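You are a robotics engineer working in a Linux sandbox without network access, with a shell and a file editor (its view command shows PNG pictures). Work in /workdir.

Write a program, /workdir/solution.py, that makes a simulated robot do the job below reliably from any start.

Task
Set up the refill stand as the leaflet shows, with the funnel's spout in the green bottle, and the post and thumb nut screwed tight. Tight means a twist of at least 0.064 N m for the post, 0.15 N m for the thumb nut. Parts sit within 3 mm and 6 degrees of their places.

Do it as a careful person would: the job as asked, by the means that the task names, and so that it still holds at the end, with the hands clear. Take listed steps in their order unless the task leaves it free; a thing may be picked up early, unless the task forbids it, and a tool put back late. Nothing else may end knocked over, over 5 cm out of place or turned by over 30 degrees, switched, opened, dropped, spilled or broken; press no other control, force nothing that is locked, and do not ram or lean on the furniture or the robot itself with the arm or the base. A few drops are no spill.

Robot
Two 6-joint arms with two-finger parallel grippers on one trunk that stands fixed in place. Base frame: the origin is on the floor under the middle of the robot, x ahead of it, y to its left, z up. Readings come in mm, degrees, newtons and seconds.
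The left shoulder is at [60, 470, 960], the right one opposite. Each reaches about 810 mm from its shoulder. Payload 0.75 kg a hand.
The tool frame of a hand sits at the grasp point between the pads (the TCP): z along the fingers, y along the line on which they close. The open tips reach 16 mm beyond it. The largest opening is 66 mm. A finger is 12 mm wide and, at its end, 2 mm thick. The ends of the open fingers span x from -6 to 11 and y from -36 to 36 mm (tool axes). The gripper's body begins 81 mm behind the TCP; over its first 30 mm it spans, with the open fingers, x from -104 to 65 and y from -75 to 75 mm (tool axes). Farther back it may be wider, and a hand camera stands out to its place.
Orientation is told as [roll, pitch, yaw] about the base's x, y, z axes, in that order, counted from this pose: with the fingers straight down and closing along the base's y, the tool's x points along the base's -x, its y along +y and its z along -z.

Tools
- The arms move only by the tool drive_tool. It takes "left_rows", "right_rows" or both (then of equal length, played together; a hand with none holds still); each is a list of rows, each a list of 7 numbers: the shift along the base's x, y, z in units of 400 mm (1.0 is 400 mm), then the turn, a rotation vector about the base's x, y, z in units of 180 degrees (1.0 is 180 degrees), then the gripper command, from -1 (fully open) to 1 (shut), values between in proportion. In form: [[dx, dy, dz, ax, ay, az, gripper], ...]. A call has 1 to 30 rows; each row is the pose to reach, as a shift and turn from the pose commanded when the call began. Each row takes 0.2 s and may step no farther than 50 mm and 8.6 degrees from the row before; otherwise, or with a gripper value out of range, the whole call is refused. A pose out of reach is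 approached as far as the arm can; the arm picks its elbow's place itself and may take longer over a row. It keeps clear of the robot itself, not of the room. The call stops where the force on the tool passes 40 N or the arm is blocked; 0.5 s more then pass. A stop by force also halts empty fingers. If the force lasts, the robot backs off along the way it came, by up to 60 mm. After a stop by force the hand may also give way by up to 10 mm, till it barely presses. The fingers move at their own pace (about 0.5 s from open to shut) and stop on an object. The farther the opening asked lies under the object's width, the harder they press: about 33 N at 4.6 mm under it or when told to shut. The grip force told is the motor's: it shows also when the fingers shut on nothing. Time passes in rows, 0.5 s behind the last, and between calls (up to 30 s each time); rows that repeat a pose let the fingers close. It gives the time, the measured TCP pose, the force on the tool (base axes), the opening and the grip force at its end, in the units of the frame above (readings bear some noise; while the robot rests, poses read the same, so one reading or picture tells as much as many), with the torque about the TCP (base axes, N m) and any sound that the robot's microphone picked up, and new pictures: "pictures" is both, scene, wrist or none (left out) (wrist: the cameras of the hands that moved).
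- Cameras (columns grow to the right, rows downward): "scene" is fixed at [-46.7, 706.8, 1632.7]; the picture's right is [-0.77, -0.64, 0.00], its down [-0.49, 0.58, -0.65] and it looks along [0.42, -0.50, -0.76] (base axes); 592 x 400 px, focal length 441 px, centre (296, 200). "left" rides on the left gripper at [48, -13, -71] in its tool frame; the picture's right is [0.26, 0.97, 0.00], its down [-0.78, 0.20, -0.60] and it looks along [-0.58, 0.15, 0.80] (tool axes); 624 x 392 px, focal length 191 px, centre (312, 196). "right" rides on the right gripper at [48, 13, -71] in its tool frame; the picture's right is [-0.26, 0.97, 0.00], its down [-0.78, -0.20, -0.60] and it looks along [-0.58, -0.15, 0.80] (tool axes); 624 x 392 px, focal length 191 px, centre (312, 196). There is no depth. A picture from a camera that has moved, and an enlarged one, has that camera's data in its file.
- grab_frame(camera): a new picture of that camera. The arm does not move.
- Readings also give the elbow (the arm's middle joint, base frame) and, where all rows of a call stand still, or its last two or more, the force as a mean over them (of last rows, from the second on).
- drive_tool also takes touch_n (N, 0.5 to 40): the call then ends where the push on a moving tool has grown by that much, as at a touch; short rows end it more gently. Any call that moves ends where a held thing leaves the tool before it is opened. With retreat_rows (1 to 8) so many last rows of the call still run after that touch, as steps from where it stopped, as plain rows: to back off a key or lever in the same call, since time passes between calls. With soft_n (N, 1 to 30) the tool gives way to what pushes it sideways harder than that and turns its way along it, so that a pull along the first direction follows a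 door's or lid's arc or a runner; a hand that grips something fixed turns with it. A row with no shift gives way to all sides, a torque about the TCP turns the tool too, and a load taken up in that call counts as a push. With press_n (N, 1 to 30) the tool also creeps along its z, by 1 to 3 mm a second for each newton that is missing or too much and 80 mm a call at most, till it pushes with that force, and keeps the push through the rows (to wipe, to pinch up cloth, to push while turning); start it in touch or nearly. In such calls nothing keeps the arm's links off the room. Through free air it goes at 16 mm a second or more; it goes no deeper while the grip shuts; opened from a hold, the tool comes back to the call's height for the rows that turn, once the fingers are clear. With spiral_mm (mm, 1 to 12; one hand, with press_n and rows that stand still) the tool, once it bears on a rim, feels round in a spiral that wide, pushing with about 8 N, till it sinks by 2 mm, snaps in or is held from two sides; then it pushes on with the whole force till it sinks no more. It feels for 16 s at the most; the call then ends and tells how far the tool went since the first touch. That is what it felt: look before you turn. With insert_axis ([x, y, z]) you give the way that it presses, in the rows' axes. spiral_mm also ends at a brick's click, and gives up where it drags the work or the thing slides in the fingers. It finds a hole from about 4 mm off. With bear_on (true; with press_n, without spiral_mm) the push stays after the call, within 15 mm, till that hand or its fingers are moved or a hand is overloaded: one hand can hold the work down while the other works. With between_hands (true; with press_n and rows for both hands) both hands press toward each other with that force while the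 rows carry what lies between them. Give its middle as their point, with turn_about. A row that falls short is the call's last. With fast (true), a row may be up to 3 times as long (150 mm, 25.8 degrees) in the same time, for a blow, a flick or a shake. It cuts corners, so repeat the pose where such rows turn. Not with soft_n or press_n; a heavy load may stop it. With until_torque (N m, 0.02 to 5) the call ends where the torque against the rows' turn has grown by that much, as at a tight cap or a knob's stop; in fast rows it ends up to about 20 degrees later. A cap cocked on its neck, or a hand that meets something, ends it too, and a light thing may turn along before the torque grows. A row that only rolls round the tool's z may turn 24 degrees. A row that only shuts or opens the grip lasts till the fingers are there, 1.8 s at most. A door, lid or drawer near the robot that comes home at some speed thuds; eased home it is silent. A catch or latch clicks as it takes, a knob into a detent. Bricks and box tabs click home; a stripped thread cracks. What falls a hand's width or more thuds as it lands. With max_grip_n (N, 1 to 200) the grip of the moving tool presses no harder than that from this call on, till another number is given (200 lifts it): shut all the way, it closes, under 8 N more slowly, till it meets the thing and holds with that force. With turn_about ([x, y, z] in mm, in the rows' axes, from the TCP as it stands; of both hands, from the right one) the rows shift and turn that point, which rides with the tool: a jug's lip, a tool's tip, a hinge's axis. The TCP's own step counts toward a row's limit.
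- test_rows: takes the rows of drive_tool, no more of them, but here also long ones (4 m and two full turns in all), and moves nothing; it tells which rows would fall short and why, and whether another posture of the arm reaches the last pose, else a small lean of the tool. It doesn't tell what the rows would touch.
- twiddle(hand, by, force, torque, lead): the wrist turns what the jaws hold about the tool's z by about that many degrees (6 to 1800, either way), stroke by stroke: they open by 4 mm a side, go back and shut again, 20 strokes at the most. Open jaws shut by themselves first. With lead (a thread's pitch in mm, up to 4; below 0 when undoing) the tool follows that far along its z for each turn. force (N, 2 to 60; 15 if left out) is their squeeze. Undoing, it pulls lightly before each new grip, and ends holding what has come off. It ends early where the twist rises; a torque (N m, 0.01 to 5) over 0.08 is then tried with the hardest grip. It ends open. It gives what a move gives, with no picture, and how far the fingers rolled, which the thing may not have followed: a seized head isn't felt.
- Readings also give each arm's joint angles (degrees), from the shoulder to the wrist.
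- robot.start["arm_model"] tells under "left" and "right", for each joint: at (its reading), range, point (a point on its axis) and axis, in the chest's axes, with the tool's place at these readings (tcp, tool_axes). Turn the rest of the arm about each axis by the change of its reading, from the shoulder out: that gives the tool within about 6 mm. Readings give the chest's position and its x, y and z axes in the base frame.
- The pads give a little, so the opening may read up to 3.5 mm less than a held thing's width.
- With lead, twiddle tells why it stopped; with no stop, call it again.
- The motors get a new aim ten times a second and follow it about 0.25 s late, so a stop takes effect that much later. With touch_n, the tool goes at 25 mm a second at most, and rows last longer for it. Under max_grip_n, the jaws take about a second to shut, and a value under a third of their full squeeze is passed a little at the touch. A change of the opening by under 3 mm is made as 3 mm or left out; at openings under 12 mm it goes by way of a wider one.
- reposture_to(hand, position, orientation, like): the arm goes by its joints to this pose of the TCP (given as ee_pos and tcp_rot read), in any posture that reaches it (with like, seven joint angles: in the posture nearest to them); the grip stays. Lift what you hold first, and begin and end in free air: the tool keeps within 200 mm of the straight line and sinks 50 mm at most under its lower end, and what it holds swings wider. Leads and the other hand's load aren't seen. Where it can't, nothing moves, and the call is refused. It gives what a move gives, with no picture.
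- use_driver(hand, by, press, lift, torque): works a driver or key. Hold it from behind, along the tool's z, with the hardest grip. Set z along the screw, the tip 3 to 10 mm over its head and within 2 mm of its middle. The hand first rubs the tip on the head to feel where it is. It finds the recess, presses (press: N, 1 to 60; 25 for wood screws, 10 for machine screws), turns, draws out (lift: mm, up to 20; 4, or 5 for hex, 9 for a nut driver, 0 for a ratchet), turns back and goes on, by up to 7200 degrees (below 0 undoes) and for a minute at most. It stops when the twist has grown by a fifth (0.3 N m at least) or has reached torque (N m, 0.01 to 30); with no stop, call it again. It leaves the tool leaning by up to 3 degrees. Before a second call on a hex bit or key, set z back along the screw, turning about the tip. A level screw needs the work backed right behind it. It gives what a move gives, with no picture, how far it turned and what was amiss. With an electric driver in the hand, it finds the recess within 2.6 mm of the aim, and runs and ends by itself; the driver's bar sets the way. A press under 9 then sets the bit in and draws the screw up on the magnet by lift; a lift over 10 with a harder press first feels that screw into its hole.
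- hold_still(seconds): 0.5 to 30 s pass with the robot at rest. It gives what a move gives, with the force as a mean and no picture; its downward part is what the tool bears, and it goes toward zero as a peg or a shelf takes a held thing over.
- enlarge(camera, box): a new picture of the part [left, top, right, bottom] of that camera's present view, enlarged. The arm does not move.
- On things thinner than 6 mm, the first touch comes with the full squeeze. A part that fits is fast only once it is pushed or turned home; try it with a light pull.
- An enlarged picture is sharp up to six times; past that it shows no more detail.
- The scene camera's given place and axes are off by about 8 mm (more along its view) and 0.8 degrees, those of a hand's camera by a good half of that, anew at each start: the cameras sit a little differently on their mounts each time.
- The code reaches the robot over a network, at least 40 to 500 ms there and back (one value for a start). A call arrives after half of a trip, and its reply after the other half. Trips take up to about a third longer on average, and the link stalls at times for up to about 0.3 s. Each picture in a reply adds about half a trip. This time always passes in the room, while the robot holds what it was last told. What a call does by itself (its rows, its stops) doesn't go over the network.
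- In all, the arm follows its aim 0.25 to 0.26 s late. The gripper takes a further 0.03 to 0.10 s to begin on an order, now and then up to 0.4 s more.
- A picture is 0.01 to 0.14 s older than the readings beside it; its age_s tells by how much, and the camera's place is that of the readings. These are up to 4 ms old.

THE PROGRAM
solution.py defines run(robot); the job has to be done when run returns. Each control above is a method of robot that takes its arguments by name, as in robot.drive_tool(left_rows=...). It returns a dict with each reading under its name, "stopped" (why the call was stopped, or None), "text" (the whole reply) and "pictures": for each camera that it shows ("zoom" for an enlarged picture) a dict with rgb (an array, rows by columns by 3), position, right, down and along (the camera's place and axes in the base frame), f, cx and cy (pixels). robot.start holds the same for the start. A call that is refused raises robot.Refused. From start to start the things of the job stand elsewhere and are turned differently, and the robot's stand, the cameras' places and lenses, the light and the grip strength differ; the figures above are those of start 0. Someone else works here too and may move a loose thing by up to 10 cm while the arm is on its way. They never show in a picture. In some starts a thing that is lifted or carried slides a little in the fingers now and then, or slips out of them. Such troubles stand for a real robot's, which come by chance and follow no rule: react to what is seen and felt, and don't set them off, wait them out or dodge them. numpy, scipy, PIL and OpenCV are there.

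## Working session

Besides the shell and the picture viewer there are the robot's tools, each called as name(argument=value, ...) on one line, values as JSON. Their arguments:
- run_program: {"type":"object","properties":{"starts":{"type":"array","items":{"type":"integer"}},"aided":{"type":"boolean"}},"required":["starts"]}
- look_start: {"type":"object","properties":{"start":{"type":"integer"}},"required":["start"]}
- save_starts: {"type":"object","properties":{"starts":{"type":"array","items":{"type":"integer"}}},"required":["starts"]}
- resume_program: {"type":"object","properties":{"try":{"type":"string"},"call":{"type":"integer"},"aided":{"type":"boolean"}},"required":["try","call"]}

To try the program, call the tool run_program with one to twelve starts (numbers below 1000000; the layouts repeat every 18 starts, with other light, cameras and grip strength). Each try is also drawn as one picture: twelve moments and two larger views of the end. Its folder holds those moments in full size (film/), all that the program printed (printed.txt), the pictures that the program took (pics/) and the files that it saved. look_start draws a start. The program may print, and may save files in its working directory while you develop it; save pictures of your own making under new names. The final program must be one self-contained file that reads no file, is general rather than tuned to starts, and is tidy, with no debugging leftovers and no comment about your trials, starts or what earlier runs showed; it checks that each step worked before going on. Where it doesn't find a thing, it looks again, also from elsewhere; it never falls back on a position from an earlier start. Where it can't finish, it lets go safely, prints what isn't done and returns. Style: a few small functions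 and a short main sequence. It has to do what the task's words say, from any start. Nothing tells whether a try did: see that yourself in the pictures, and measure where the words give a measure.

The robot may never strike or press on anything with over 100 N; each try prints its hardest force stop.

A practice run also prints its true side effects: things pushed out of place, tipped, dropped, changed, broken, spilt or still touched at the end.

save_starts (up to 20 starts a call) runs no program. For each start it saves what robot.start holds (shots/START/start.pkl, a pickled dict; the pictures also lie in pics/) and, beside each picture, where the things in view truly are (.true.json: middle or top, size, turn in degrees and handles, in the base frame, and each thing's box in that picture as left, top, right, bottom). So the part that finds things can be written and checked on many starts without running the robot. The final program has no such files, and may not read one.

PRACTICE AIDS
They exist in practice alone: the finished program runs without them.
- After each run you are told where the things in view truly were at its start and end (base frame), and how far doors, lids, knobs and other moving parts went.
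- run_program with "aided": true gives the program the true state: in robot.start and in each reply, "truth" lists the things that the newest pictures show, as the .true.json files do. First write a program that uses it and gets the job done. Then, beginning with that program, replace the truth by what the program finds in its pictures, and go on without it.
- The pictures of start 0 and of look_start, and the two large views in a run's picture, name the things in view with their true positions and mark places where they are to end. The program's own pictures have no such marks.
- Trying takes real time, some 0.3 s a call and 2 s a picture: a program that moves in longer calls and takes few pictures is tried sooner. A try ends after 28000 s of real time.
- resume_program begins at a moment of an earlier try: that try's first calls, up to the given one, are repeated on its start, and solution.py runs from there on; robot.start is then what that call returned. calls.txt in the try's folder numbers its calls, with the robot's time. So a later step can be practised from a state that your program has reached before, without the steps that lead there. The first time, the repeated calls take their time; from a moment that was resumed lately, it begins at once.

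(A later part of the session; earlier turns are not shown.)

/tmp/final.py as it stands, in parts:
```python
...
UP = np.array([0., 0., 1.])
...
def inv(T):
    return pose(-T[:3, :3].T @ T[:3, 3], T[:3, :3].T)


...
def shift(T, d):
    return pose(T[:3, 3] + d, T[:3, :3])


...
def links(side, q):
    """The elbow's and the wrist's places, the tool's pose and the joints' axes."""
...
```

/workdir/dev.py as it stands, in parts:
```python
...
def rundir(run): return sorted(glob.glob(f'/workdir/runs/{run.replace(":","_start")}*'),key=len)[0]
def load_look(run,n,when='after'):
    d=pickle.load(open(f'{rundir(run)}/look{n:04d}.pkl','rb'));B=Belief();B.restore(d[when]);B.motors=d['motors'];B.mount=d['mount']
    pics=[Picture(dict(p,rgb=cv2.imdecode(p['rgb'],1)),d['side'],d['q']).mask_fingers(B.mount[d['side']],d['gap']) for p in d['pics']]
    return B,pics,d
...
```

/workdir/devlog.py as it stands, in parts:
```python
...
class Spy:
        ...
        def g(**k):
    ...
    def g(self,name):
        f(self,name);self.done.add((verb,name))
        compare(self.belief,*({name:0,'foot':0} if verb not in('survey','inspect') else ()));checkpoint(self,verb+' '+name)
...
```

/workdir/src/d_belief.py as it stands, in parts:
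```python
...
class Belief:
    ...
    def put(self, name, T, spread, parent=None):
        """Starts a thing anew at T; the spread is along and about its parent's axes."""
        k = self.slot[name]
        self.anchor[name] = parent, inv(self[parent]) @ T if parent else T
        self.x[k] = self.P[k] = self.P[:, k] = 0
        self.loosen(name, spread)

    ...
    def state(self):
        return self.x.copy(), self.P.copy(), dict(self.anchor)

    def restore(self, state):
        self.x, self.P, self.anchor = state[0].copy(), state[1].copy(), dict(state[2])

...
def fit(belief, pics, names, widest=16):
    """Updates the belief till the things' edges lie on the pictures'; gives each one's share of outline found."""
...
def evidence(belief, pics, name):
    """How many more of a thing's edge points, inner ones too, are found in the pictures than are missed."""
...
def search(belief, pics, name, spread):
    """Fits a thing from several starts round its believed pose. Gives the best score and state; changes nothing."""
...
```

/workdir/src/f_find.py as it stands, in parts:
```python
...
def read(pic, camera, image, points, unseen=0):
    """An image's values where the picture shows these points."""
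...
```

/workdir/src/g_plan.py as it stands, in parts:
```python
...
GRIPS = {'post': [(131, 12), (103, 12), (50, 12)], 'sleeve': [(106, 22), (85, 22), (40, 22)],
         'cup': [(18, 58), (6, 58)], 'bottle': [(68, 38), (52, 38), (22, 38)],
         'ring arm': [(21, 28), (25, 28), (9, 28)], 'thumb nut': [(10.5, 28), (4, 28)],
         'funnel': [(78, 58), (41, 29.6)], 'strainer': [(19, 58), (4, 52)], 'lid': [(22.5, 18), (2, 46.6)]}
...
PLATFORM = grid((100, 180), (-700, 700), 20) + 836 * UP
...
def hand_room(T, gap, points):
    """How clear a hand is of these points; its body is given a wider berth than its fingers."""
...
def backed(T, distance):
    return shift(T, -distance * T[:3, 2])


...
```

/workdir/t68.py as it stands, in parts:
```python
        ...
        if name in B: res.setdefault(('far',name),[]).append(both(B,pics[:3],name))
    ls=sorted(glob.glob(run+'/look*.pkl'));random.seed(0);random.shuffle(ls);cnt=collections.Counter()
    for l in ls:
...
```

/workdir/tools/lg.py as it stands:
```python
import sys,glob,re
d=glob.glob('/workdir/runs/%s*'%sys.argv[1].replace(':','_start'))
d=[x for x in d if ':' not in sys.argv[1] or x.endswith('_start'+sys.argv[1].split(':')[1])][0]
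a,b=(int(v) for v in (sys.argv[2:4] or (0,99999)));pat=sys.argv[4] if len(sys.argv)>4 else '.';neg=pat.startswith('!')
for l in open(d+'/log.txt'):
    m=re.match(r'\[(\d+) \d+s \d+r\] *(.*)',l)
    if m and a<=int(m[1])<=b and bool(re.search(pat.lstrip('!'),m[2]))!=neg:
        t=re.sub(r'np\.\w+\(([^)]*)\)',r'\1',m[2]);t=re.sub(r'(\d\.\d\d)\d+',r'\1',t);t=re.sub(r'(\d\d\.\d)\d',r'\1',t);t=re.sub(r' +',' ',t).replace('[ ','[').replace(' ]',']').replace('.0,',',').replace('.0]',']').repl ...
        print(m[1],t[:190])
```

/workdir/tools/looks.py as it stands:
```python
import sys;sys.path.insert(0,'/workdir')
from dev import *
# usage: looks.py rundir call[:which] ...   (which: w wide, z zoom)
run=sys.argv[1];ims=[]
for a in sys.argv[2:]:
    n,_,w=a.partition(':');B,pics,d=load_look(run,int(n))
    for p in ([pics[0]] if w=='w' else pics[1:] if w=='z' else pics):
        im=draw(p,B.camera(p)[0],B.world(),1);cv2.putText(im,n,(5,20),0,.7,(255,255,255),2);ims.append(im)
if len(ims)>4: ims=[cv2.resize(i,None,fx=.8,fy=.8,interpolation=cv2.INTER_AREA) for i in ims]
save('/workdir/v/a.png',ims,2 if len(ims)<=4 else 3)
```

```bash
cd /workdir; python3 tools/lg.py 044:129 42 280 '!hint|aside' | cut -c1-175 | head -120
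```

```text
42 CHECKPOINT survey table 42
42 STEP position foot
42 awkward 0.00
42 foot err [-1.84 0.56 -0.65] tilt 0.0/0 yaw 167.8/168.0 [296, -90, 765] @ 42
43 CHECKPOINT position foot 43
43 STEP mount post
43 sits post [-41.2 160.8 -13.1] 0.41 108.5
43 plan post (5.62, 'right') 0.00 12 None
48 look right {postB:.77 foot:.82 funnel:.63 post:.74 sleeve:.84 ringarm:.72}
52 look right {postB:.78 foot:.77 funnel:.65 post:.75 sleeve:.84 ringarm:.73}
59 look right {postB:.77 foot:.76 post:.69 sleeve:.84 ringarm:.69}
59 in hand [5.95 0.17 146.7] [-0.05 -0.01 -1.] 6.60
59 place 2.85
63 look right {funnelB:.76 postB:.77 foot:.84 bottle:.79 strainer:.62 funnel:.67 post:.77 sleeve:.81 ringarm:.79}
67 look right {funnelB:.76 postB:.77 foot:.83 bottle:.77 strainer:.70 funnel:.67 post:.76 sleeve:.82 ringarm:.80}
75 lined up 1.00 [-5.81 -6.31 24.6] 0.18 [0. 0. 0.]
76 down [-6.08 -4.34 25.1] [2.9, 1.7, 14.3] 1
79 look right {funnelB:.78 postB:.79 foot:.83 bottle:.80 strainer:.65 funnel:.68 post:.77 sleeve:.83 ringarm:.81}
79 seen [-1.75 -2.04 23] 1.20
83 look right {funnelB:.77 postB:.78 foot:.83 bottle:.80 strainer:.67 funnel:.71 post:.78 sleeve:.82 ringarm:.81}
91 lined up 1.00 [-0.69 -3.58 21.4] 1.47 [1.23 1.43 0.]
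92 down [-1.73 -4.33 21.6] [0.9, 0.1, 19.1] 1
95 look right {funnelB:.77 postB:.77 foot:.84 bottle:.77 strainer:.68 funnel:.69 post:.80 sleeve:.82 ringarm:.82}
95 seen [-1.66 -2.22 20.8] 2.75
99 look right {funnelB:.78 postB:.77 foot:.84 bottle:.77 strainer:.72 funnel:.70 post:.79 sleeve:.83 ringarm:.81}
103 STOPPED drive_tool stopped in row 2 (right hand): the force on the tool passed its limit at 42 N (the readings are from after the stop); the commanded pose is now the meas
103 TEXT drive_tool stops so far: 1, the hardest at 42 N
104 TEXT reposture_to stops so far: 1, the hardest at 42 N
104 TROUBLE the right arm was stopped None
105 CHECKPOINT trouble 105
108 TEXT drive_tool stops so far: 1, the hardest at 42 N
109 TEXT drive_tool stops so far: 1, the hardest at 42 N
110 TEXT drive_tool stops so far: 1, the hardest at 42 N
111 TEXT drive_tool stops so far: 1, the hardest at 42 N
114 TEXT drive_tool stops so far: 1, the hardest at 42 N
117 TEXT drive_tool stops so far: 1, the hardest at 42 N
119 review post {funnelB:.72 postB:.79 foot:.65 cup:.70 bottle:.71 strainer:.50 funnel:.65 lid:.62 post:.17 sleeve:.74 ringarm:.80 thumbnut:.72}
119 review post {funnelB:.72 postB:.80 foot:.66 cup:.73 bottle:.71 strainer:.50 funnel:.64 lid:.62 post:.20 sleeve:.74 ringarm:.80 thumbnut:.73}
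119 find post [0.73 0.73 0.72 0.72] 0.81
119 post err [-2.8 0.47 2.09] tilt 90.8/90 yaw 95.9/104.0 [257, -129, 772] @ 119
119 STEP mount post
119 sits post [5.9 10.9 6.27] 90.8 -71.7
119 plan post (31.9, 'right') 90.0 12 None
120 TEXT drive_tool stops so far: 1, the hardest at 42 N
121 TEXT drive_tool stops so far: 1, the hardest at 42 N
124 look right {funnelB:.59 postB:.84 foot:.74 strainer:.73 ringarm:.76 post:.65}
125 TEXT drive_tool stops so far: 1, the hardest at 42 N
126 TEXT drive_tool stops so far: 1, the hardest at 42 N
127 TEXT drive_tool stops so far: 1, the hardest at 42 N
128 TEXT drive_tool stops so far: 1, the hardest at 42 N
129 TEXT drive_tool stops so far: 1, the hardest at 42 N
132 look right {funnelB:.75 postB:.82 foot:.78 ringarm:.80 post:.74}
133 TEXT drive_tool right hand out of reach, approached as far as the arm can: row 2 (row 2: the arm would meet the robot's body; short by 8.0 mm and 0.0 degrees)
133 TEXT drive_tool stops so far: 1, the hardest at 42 N
134 TEXT reposture_to stops so far: 1, the hardest at 42 N
134 short by [-0.07 0.37 -15.5 -0.29 0.01 -0.5]
134 TROUBLE something is in the way of the right hand None
135 CHECKPOINT trouble 135
138 TEXT drive_tool stops so far: 1, the hardest at 42 N
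139 TEXT drive_tool stops so far: 1, the hardest at 42 N
140 TEXT drive_tool stops so far: 1, the hardest at 42 N
141 TEXT drive_tool stops so far: 1, the hardest at 42 N
144 TEXT drive_tool stops so far: 1, the hardest at 42 N
147 TEXT drive_tool stops so far: 1, the hardest at 42 N
149 review post {funnelB:.75 postB:.72 foot:.70 cup:.77 bottle:.79 strainer:.63 funnel:.66 lid:.66 sleeve:.80 ringarm:.78 thumbnut:.73 post:.43}
149 review post {funnelB:.75 postB:.72 foot:.70 cup:.73 bottle:.80 strainer:.64 funnel:.66 lid:.67 sleeve:.80 ringarm:.78 thumbnut:.74 post:.40}
149 find post [] 0.71
149 post err [-2.94 -0.14 3.19] tilt 90.3/90 yaw -75.6/104.0 [257, -129, 772] @ 149
149 STEP mount post
149 sits post [6.05 11.9 6.54] 90.3 116.5
149 plan post (30, 'right') 90.0 12 None
150 TEXT drive_tool stops so far: 1, the hardest at 42 N
151 TEXT drive_tool stops so far: 1, the hardest at 42 N
154 look right {funnelB:.45 postB:.60 foot:.61 strainer:.71 lid:.68 ringarm:.77 post:.48}
154 again post 0.60
155 TEXT drive_tool stops so far: 1, the hardest at 42 N
158 look right {funnelB:.39 postB:.59 foot:.65 strainer:.75 ringarm:.75 post:.53}
158 again post 0.62
159 TEXT drive_tool stops so far: 1, the hardest at 42 N
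160 TEXT drive_tool stops so far: 1, the hardest at 42 N
161 TEXT drive_tool stops so far: 1, the hardest at 42 N
163 TEXT drive_tool stops so far: 1, the hardest at 42 N
166 look right {funnelB:.61 postB:.64 foot:.65 bottle:.80 strainer:.74 lid:.71 sleeve:.80 ringarm:.78 post:.67}
166 in hand [-127.4 -0.62 15.9] [1. 0. -0.02] 10.9
166 place 3.28
167 STOPPED drive_tool stopped in row 4 (right hand): the held thing left the tool; the commanded pose is now the measured one
167 TEXT drive_tool stops so far: 1, the hardest at 42 N
168 TEXT reposture_to stops so far: 1, the hardest at 42 N
168 TROUBLE the right arm was stopped None
169 CHECKPOINT trouble 169
172 TEXT drive_tool stops so far: 1, the hardest at 42 N
173 TEXT drive_tool stops so far: 1, the hardest at 42 N
174 TEXT drive_tool stops so far: 1, the hardest at 42 N
175 TEXT drive_tool stops so far: 1, the hardest at 42 N
178 TEXT drive_tool stops so far: 1, the hardest at 42 N
181 TEXT drive_tool stops so far: 1, the hardest at 42 N
183 review post {funnelB:.75 postB:.80 foot:.68 cup:.69 bottle:.67 strainer:.50 funnel:.65 lid:.65 sleeve:.81 ringarm:.36 thumbnut:.78 post:.13}
183 review post {funnelB:.75 postB:.80 foot:.68 cup:.70 bottle:.67 strainer:.49 funnel:.65 lid:.65 sleeve:.82 ringarm:.36 thumbnut:.78 post:.13}
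183 find ring arm [] 0.77
183 find post [0.55 0.55 0.54 0.54] 0.56
183 post err [319.9 127.6 0.24] tilt 91.2/90 yaw 178.1/-78.0 [268, -192, 756] @ 183
183 STEP mount post
183 sits post [-152.5 -60.4 -11.2] 91.1 5.10
183 TROUBLE no hand can bring the post to its place post
184 CHECKPOINT trouble 184
187 TEXT drive_tool stops so far: 1, the hardest at 42 N
188 TEXT drive_tool stops so far: 1, the hardest at 42 N
191 TEXT drive_tool stops so far: 1, the hardest at 42 N
194 TEXT drive_tool stops so far: 1, the hardest at 42 N
196 review post {funnelB:.73 postB:.77 foot:.75 strainer:.68 funnel:.67 sleeve:.76 thumbnut:.66 ringarm:.74 post:.46}
196 review post {funnelB:.73 postB:.78 foot:.75 strainer:.68 funnel:.67 sleeve:.76 thumbnut:.66 ringarm:.74 post:.46}
196 find post [0.83 0.83 0.83 0.54] 0.55
196 post err [317.7 127.4 1.42] tilt 91.0/90 yaw -130.8/-78.0 [268, -192, 756] @ 196
196 STEP position foot
196 awkward 0.00
196 foot err [-1.72 1.93 -0.79] tilt 0.2/0 yaw 167.8/168.0 [296, -89, 765] @ 196
197 CHECKPOINT position foot 197
197 STEP mount post
197 sits post [-150.6 -59.7 -10.1] 91.0 56.9
197 TROUBLE no hand can bring the post to its place post
```

```bash
cd /workdir && python3 tools/lg.py 044:129 197 280 '!hint|aside|TEXT' | cut -c1-175 | head -40; python3 tools/looks.py 044:129 52:z 59:w 59:z 67:w 67:z 79:z
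```

```text
197 CHECKPOINT position foot 197
197 STEP mount post
197 sits post [-150.6 -59.7 -10.1] 91.0 56.9
197 TROUBLE no hand can bring the post to its place post
198 CHECKPOINT trouble 198
210 review post {funnelB:.78 postB:.77 foot:.75 strainer:.67 funnel:.68 sleeve:.78 thumbnut:.65 ringarm:.75 post:.46}
210 review post {funnelB:.78 postB:.77 foot:.75 strainer:.67 funnel:.70 sleeve:.78 thumbnut:.66 ringarm:.75 post:.46}
210 find post [0.82 0.82 0.82 0.61] 0.72
210 post err [-1.54 1.68 1.06] tilt 90.5/90 yaw -75.8/-78.0 [268, -192, 756] @ 210
210 STEP position foot
210 awkward 0.00
210 foot err [-1.46 2.04 -0.82] tilt 0.2/0 yaw 167.7/168.0 [296, -89, 765] @ 210
211 CHECKPOINT position foot 211
211 STEP mount post
211 sits post [-19.7 71.9 -11.5] 90.4 116.5
211 plan post (29, 'right') 90.0 12 None
216 look right {postB:.79 foot:.80 ringarm:.66 post:.40}
216 again post 0.59
216 TROUBLE the post is not where it was post
217 CHECKPOINT trouble 217
232 review post {postB:.81 foot:.71 sleeve:.81 thumbnut:.78 ringarm:.77 post:.43}
232 review post {postB:.81 foot:.71 sleeve:.81 thumbnut:.78 ringarm:.77 post:.39}
232 find post [0.83 0.83 0.83 0.83] 0.57
232 post err [-2.66 1.3 1.08] tilt 91.6/90 yaw -76.3/-78.0 [268, -192, 756] @ 232
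232 STEP mount post
232 sits post [-19.6 75.1 -10] 91.5 115.8
232 plan post (45.6, 'right') 90.0 12 None
237 look right {funnelB:.85 postB:.82 foot:.76 ringarm:.73 post:.49}
237 again post 0.59
241 look right {postB:.81 foot:.72 ringarm:.78 post:.66}
246 STOPPED drive_tool stopped in row 2 (right hand): the force on the tool passed its limit at 45 N (the readings are from after the stop); the commanded pose is now the meas
247 TROUBLE the right arm was stopped None
248 CHECKPOINT trouble 248
263 review post {postB:.80 foot:.70 sleeve:.80 thumbnut:.79 ringarm:.76 post:.52}
263 review post {postB:.80 foot:.70 sleeve:.80 thumbnut:.79 ringarm:.76 post:.52}
263 find post [] 0.78
263 post err [-3.01 2.83 3.43] tilt 91.6/90 yaw -74.9/-78.0 [268, -192, 756] @ 263
263 STEP mount post
263 sits post [-18.8 74.2 -7.54] 91.6 117.2
263 plan post (29.7, 'right') 90.0 12 None
```

View /workdir/v/a.png

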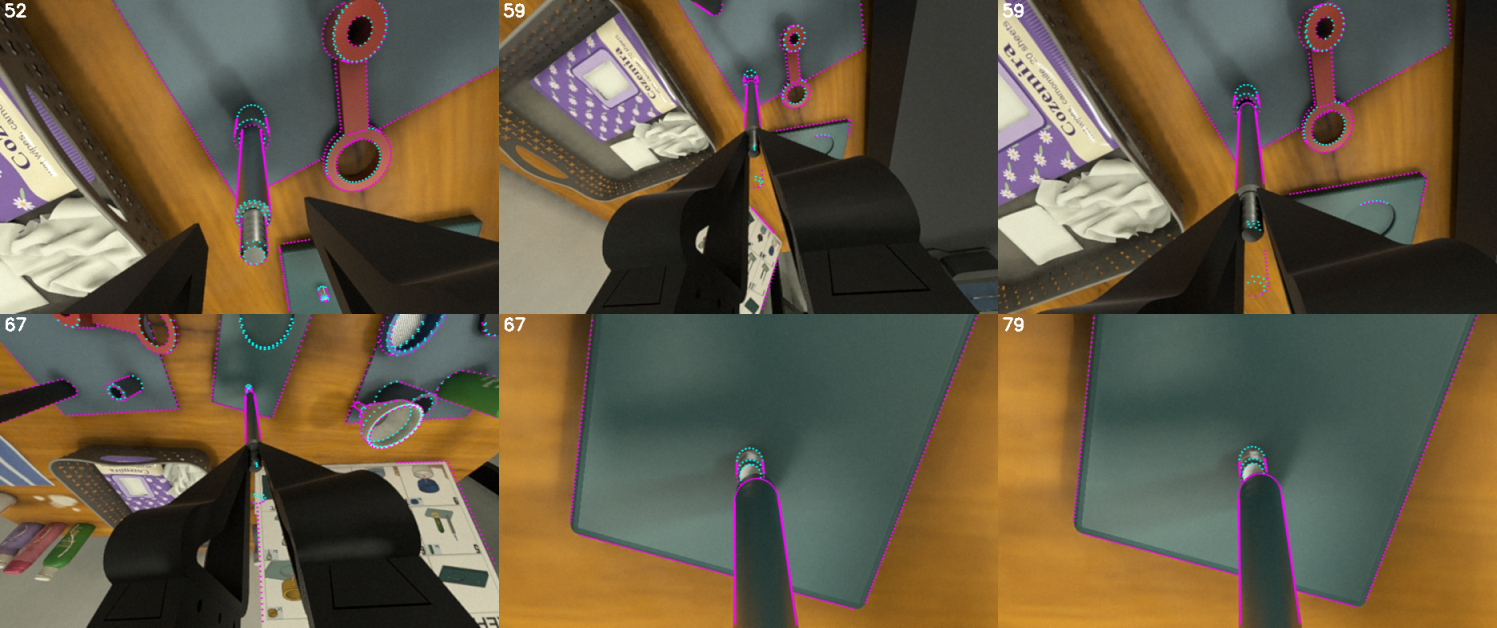

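```bash
cd /workdir && python3 tools/looks.py 044:129 132:w 166:z 216:w 216:z 237:z 241:z; cat > t70.py <<'EOF'
from dev import *
for n in (124,132,158,216,241):
    B,pics,d=load_look('044:129',n);T=B['right'];print(n,T[:3,3],'x',T[:3,0],'z',T[:3,2],d['q'],'room to platform',hand_room(T,34,PLATFORM),hand_room(backed(T,-22),34,PLATFORM), 'wrist',links('right',d['q'])[1],'elbow',links('right',d['q'])[0])
    print('  post in tool',(inv(T)@B['post'])[:3,3],(inv(T)@B['post'])[:3,2])
EOF
python3 t70.py
```

```text
124 [ 206.29 -146.35  835.55] x [0.97 0.24 0.02] z [-0.    0.11 -0.99] [  64.05   11.83  122.26    5.11   39.24 -129.31] room to platform 15.67000582436319 9.705446203525781 wrist [ 206.71 -168.52 1032.68] elbow [ 112.42 -362.28 1241.41]
  post in tool [132.03   1.37  62.53] [-1.   -0.    0.02]
132 [ 204.9  -142.47  807.21] x [0.97 0.24 0.04] z [ 0.02  0.08 -1.  ] [  65.69   16.76  122.      2.13   35.33 -125.8 ] room to platform 7.718241836819148 2.9582252756506193 wrist [ 200.52 -158.96 1004.49] elbow [ 119.1  -339.19 1230.07]
  post in tool [132.52   2.02  35.93] [-1.   -0.01  0.  ]
158 [ 209.96 -147.01  807.95] x [-0.97 -0.23 -0.01] z [-0.04  0.23 -0.97] [ 60.66  14.44 127.14  16.73  27.62  37.59] room to platform 6.217086379695159 2.1626433746878675 wrist [ 216.28 -191.99 1000.62] elbow [ 124.93 -354.5  1235.66]
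  post in tool [-129.67   -0.62   34.68] [1.   0.   0.01]
216 [ 216.36 -198.46  823.79] x [0.97 0.22 0.02] z [ 0.03 -0.02 -1.  ] [  61.51   10.    127.97   -2.91   41.11 -125.21] room to platform 17.732704964599804 10.524759018595343 wrist [ 208.65 -196.15 1022.26] elbow [ 112.83 -372.68 1245.1 ]
  post in tool [132.24   1.76  68.87] [-1.   -0.01 -0.01]
241 [ 215.41 -208.27  786.75] x [0.98 0.21 0.03] z [-0.01  0.18 -0.98] [  55.26   11.84  137.86   16.38   21.29 -147.17] room to platform 7.38409927744654 5.077864011888497 wrist [ 214.54 -247.15  982.35] elbow [ 128.3  -371.51 1241.39]
  post in tool [134.24  -0.35  33.19] [-1.   -0.01  0.  ]
```

View /workdir/v/a.png

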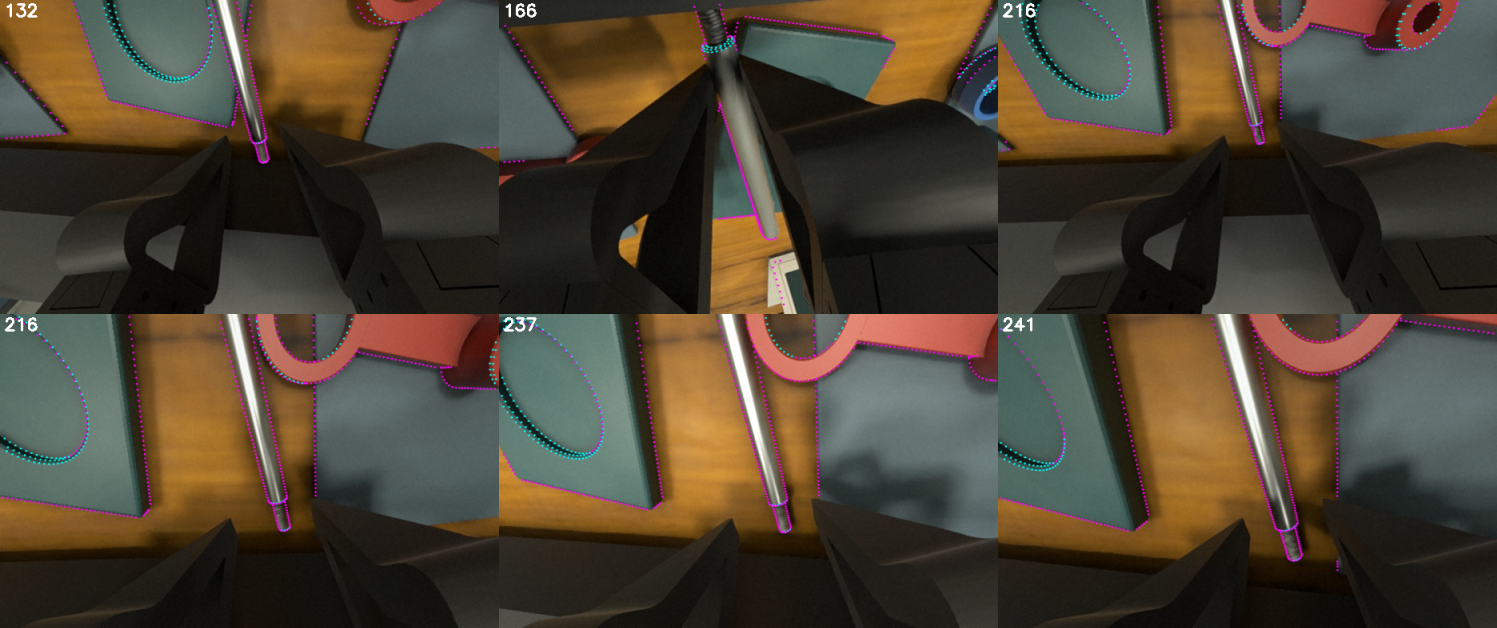

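```bash
cd /workdir && cat > t71.py <<'EOF'
from dev import *
import os
def profile(B,pics,name):
    st=B.state();out=[];side=B.anchor[name][0];T0=B[name];e0=evidence(B,pics,name)
    for h in (6,0,-5,-10,-15,-20):
        B.put(name,shift(T0,h*UP),[1.5,1,2,1,1.5,1],side);sc=fit(B,pics,[name],3).get(name,0)
        out.append('%3.0f@%.0f'%(evidence(B,pics,name)-e0,(inv(T0)@B[name])[2,3]));B.restore(st)
    return '%.0f | '%e0+' '.join(out)
for run in ['044:129','044:127','044:121','044:118','042:117','044:128']:
    k=0
    for l in sorted(glob.glob(rundir(run)+'/look*.pkl')):
        n=int(l[-8:-4]);B,pics,d=load_look(run,n)
        if B.anchor.get('post',[0])[0]=='right' and k<4:
            k+=1;print(run,n,d['gap'],'%.1f'%(inv(B['right'])@B['post'])[2,3],profile(B,pics,'post'))
        if k>=4: break
EOF
export OMP_NUM_THREADS=1; time python3 t71.py;  python3 tools/lg.py 044:127 60 420 'lined|seen|STEP|plan|in hand|STOP|TROUBLE|post err|again' | cut -c1-130 | head -60
```

```text
044:129 59 6.6 146.8 36 |  -2@5   0@-0   5@-4   5@-9   9@-12  30@-20
044:129 63 6.6 148.1 97 | -15@4  -2@0   5@-4  12@-8  18@-13  20@-15
044:129 67 6.6 148.5 91 | -10@3  10@-3  15@-6  17@-8  22@-12  27@-19
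044:129 79 6.6 150.1 94 | -17@5   0@-0   7@-5  11@-8  11@-10  14@-14
044:127 116 6.7 143.4 23 |  -7@6   0@-0   7@-7   9@-9  10@-14  10@-18
044:127 120 6.7 143.0 80 | -17@8 -13@4 -10@-1  40@-7  40@-17  46@-22
044:127 124 6.7 145.7 101 |   3@2   4@-3   3@-8   3@-8   2@-17   7@-26
044:127 136 6.7 145.3 62 |  22@3  21@-3  29@-7  26@-12  29@-13  40@-25
044:121 282 11.0 142.3 78 | -13@2   0@-0 -14@-5 -18@-8 -19@-12 -21@-19
044:121 286 11.0 141.5 140 | -15@4   0@0  -1@-4  -3@-7  -8@-12 -10@-16
044:121 290 11.0 141.3 152 |  -7@3   0@0  -2@-5  -5@-8  -6@-11 -13@-17
044:121 303 11.0 141.1 151 | -11@6   0@0 -13@-5 -16@-8 -19@-14 -24@-19
044:118 112 11.1 144.2 24 | -12@2  -3@-4  -3@-11  -3@-13 -10@-18 -12@-24
044:118 116 11.1 141.5 1 |  -2@5  11@-3  17@-9  22@-14  22@-18   1@-20
044:118 120 11.1 147.2 134 |   7@5  -0@0   0@-3  -4@-6  -7@-13 -33@-22
044:118 134 11.1 146.8 131 |   8@5   0@-0  -2@-3  -8@-6 -10@-16 -21@-23
042:117 143 11.0 146.5 56 |  -3@1  -3@0  -3@-4  -3@-10 -12@-15  -7@-20
042:117 147 11.0 145.2 104 |  -6@5   3@1  14@-4  23@-7  27@-11  31@-13
042:117 151 11.0 145.0 114 | -17@7   8@-2   8@-2  19@-9  25@-13  24@-13
042:117 163 11.0 146.9 126 |  -9@4  -0@-0   4@-3  -8@-9  -9@-14 -11@-19
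044:128 85 11.0 145.8 59 | -25@2  -1@-0 -22@-10 -24@-11 -25@-17 -24@-19
044:128 89 11.0 145.0 136 |  -6@3   1@0   1@-4   2@-7  -1@-12  -2@-14
044:128 93 11.0 144.8 144 |  -7@5  -0@0  -1@-0  -3@-8 -10@-11 -12@-17
044:128 103 11.0 144.4 152 |  -9@5   0@0  -0@-0 -16@-10 -28@-15 -37@-20
61 STEP position foot
94 seen [409.7 -108.5 749.5] 142.7
95 STEP mount post
95 plan post (5.62, 'right') 0.00 12 None
116 in hand [5.22 -2.06 143.3] [-0.01 0.01 -1.] 6.70
132 lined up 1.00 [0.69 -0.8 13.2] 4.23 [0. 0. 0.]
136 seen [-0.94 5.86 9.85] 9.32
148 lined up 1.00 [0.91 -1.9 12.6] 3.15 [0.66 -2.5 0.]
153 seen [-2.1 -5.11 7.82] 5.37
165 lined up 1.00 [1.11 -1.16 13.3] 0.84 [2.13 1.07 0.]
170 seen [2.78 -2.7 5.33] 1.91
176 again post 0.43
176 TROUBLE the post is not where it was post
191 post err [-5.29 5.36 3.45] tilt 99.9/101 yaw -122.0/161.0 [460, -76, 770] @ 191
191 STEP mount post
191 plan post (16.2, 'left') 75.0 12 None
211 in hand [-131.3 -1.55 35.9] [0.99 0.02 -0.13] 11.0
216 again post 0.59
220 again post 0.61
228 lined up 1.00 [1.77 -0.75 9.63] 1.66 [0. 0. 0.]
236 again post 0.68
236 seen [-5.38 4.45 11.9] 6.47
242 lined up 1.00 [2.65 -2.18 11.7] 2.39 [2.5 -2.5 0.]
249 seen [2.42 -2.89 10.8] 3.70
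261 lined up 1.00 [2.58 -0.9 10.7] 1.17 [0.8 -0.47 0.]
268 seen [0.87 2.02 11] 1.46
280 lined up 1.00 [-0.09 -0.95 12.7] 1.20 [0.19 -1.89 0.]
287 seen [-1.19 -2.06 10.9] 2.23
296 lined up 1.00 [1.22 -0.42 11.5] 0.49 [1.03 -0.44 0.]
303 seen [-0.83 2.79 11.1] 3.42
315 lined up 1.00 [2.55 -3.23 11.2] 0.60 [1.61 -2.39 0.]
322 seen [-0.92 -2.45 11.1] 2.35
334 lined up 1.00 [2.65 -0.63 11.4] 1.02 [2.26 -0.68 0.]
341 seen [1.76 -2.8 10.9] 1.11
353 lined up 1.00 [1.01 0.46 11.9] 1.04 [1.02 1.28 0.]
360 seen [-1.49 2.43 10.9] 2.05
360 TROUBLE the post does not go in None
383 post err [-4.82 4.87 1.62] tilt 101.0/101 yaw -172.7/163.0 [460, -78, 770] @ 383
383 STEP mount post
383 plan post (17.2, 'left') 60.0 12 None
407 in hand [-88.4 -0.45 62.2] [0.88 0.01 -0.47] 10.8
real	0m20.819s
user	0m20.043s
sys	0m0.234s
```

```bash
cd /workdir && python3 tools/lg.py 044:128 0 2000 'STOP|TROUBLE|in hand|STEP mount' | cut -c1-130 | head -50; cat > t72.py <<'EOF'
from dev import *
import re
for run in sorted(glob.glob('runs/04[24]_*')+glob.glob('runs/037_*')):
    if not glob.glob(run+'/log.txt'): continue
    L=open(run+'/log.txt').read().split('\n');out=[]
    for i,l in enumerate(L):
        m=re.search(r'plan ([a-z ]+) \(.*\) ([\d.]+) [\d.]+ (None|relay)',l)
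        if m: name=m[1];lean=float(m[2]);rel=m[3]
        m=re.search(r'in hand \[(.*?)\] \[(.*?)\] ([\d.]+)',l)
        if m and rel=='None':
            p=np.array(m[1].split(),float);z=np.array(m[2].split(),float);w=GRIPS[name][0][1]
            h=z@(np.array([2.5,0,max(8,19-w/2)])-p);d=min((h-g[0] for g in GRIPS[name][:-1]),key=abs)
            out.append('%s%+.0f'%(name[:2],d)+('!' if float(m[3])<w-4.5 else ''))
        if 'left the tool' in l: out.append('SLIP')
    print(run[5:8],run[14:],' '.join(out))
EOF
python3 t72.py
```

```text
69 STEP mount post
85 in hand [0.35 1.02 145.8] [0.01 -0.01 -1.] 11.0
249 STEP mount sleeve
264 STOPPED drive_tool stopped in row 5 (right hand): the held thing left the tool; the commanded pose is now the measured one
265 TROUBLE the right arm was stopped None
280 STEP mount sleeve
299 in hand [19.2 -1.13 111.6] [-0.17 0.01 -0.99] 20.9
374 STEP mount cup
395 in hand [2.15 -0.01 25.5] [-0. 0. -1.] 56.2
423 STEP mount bottle
438 STOPPED drive_tool stopped in row 5 (left hand): the held thing left the tool; the commanded pose is now the measured one
439 TROUBLE the left arm was stopped None
454 STEP mount bottle
473 in hand [12.7 -1.29 73.2] [-0.18 0.02 -0.98] 37.1
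503 STEP mount ring arm
523 in hand [2.23 0.02 27.8] [0. -0. -1.] 26.3
556 STEP mount thumb nut
574 in hand [1.95 -0.04 19.8] [0.02 -0.01 -1.] 27.2
832 STEP mount funnel
850 in hand [29.6 -0.78 81.2] [-0.34 0.01 -0.94] 57.2
851 STOPPED drive_tool stopped in row 6 (left hand): the held thing left the tool; the commanded pose is now the measured one
852 TROUBLE the left arm was stopped None
866 STEP mount funnel
883 in hand [29.3 0.29 79.7] [-0.35 -0.01 -0.94] 57.4
917 STEP mount strainer
934 in hand [6.28 0.21 27.3] [-0.17 -0.01 -0.99] 57.1
962 STEP mount lid
979 in hand [5.73 -0.26 34.5] [-0.16 0.01 -0.99] 16.7
037 100 po+1 sl+2 cu-0 bo-0 ri-1 th+0 fu+0 st+1 li-2
037 101 po+1 sl-2 cu-1 bo-2 ri-2 th-1 fu-0 st-0 li-2
037 90 po-1 sl-2 cu+1 SLIP cu+0 bo-1 ri-2 th-1 fu-2 st+0 li-1
037 91 po+1 sl-1 cu-0 bo-3 ri-2 th-1 fu-0 st-1 li-0
037 92 po+0 sl-1 cu-0 bo-2 ri-1 th+1 fu+1 st-0 li-0
037 93 po+5 sl-0 cu-1 bo+0 ri+1 th+1 fu-2 st-1 li-2
037 94 po+0 sl-1 cu-2 bo-0 ri-1 th+1 fu-2 fu-1 st+1 li-2
037 95 po-0 sl+0 cu-1 bo-1 ri+0 th-0 fu+1 st+1 li-2
037 96 po+0 sl-1 cu-1 bo+1 bo-1 ri+0 ri+0 th+0 fu-1 st+1 li-1
037 97 po-0 sl-2 cu-1 bo-1 ri-1 th-3 fu-1 st+0 li-3
037 98 po+3 sl+0 cu-1 bo-30 bo-0 ri-2 th-0 fu+0 st-2 li-1
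037 99 po-2 sl+1 cu-2 bo-3 ri-1 th+1 fu-0 st+1 li-1
042 103 po+0 sl-1 cu-0 bo+1 bo-1 ri-1 th+0 fu-5 st-1 li-0
042 104 po+0 sl+4 SLIP sl+0 cu-1 bo-3 ri-0 th+1 fu-1 st-1 li-1
042 107 po+1 sl+3 cu+1 bo-0 ri-1 th+1 SLIP th+0 fu-2 st-0 li-1
042 108 po-0 sl+0 cu-1 bo-2 ri-0 th-1 fu-2 st+1 li-0
042 114 po-1 sl-1 cu-1 bo+1 bo-0 ri+0 th+0 fu-1 st-0 li-1
042 115 po+1 sl-3 cu-2 bo-1 ri-1 th-0 fu+0 st+1 li-1
042 116 po+0 sl-1 cu-0 bo-31 bo+1 ri+0 th-0 fu+2 st-2 li-2
042 117 SLIP po+3 sl-0 cu-0 bo-1 ri-1 th+1 fu-1 st-1 li+0
044 118 po+3 sl+0 cu+1 bo-1 ri-0 th-1 fu-1 st-0 li-0
044 119 po+1 sl-1 cu+0 bo-1 ri+0 th+0 fu+1 st-4 li-1
044 120 po-0 sl+0 cu-0 bo-0 ri-2 th-0 fu-0 st-1 li-3
044 121 po-2 sl+0 cu-0 bo+2 bo-1 ri-1 th+0 fu+1 st+0 li+1
044 122 po+1 sl-2 cu-2 bo+0 ri-0 th+1 fu-2 st-1 li-0
044 123 po+3 sl+2 cu-1 bo+1 ri-1 th+1 fu-1 st-0 li-1
044 124 bo-1 po-1 sl+1 cu+0 bo-1 ri-1 th-1 fu-0 st+0 li-2
044 125 po-2 sl-2 cu-1 bo-1 ri+0 th-2 fu+0 st+0 li-2
044 126 po-1 sl-1 cu-1 bo-2 ri-1 th+0 fu-1 st-0 li-1
044 127 po-1! po+5 po+0 sl+0 cu+1 bo+1 ri-0 th-1 fu-1 st+1 li-1
044 128 po+2 SLIP sl-0 cu-0 SLIP bo-2 ri-1 th+1 fu+0 SLIP fu-1 st+1 li+2
044 129 po+3! po-1 SLIP
```

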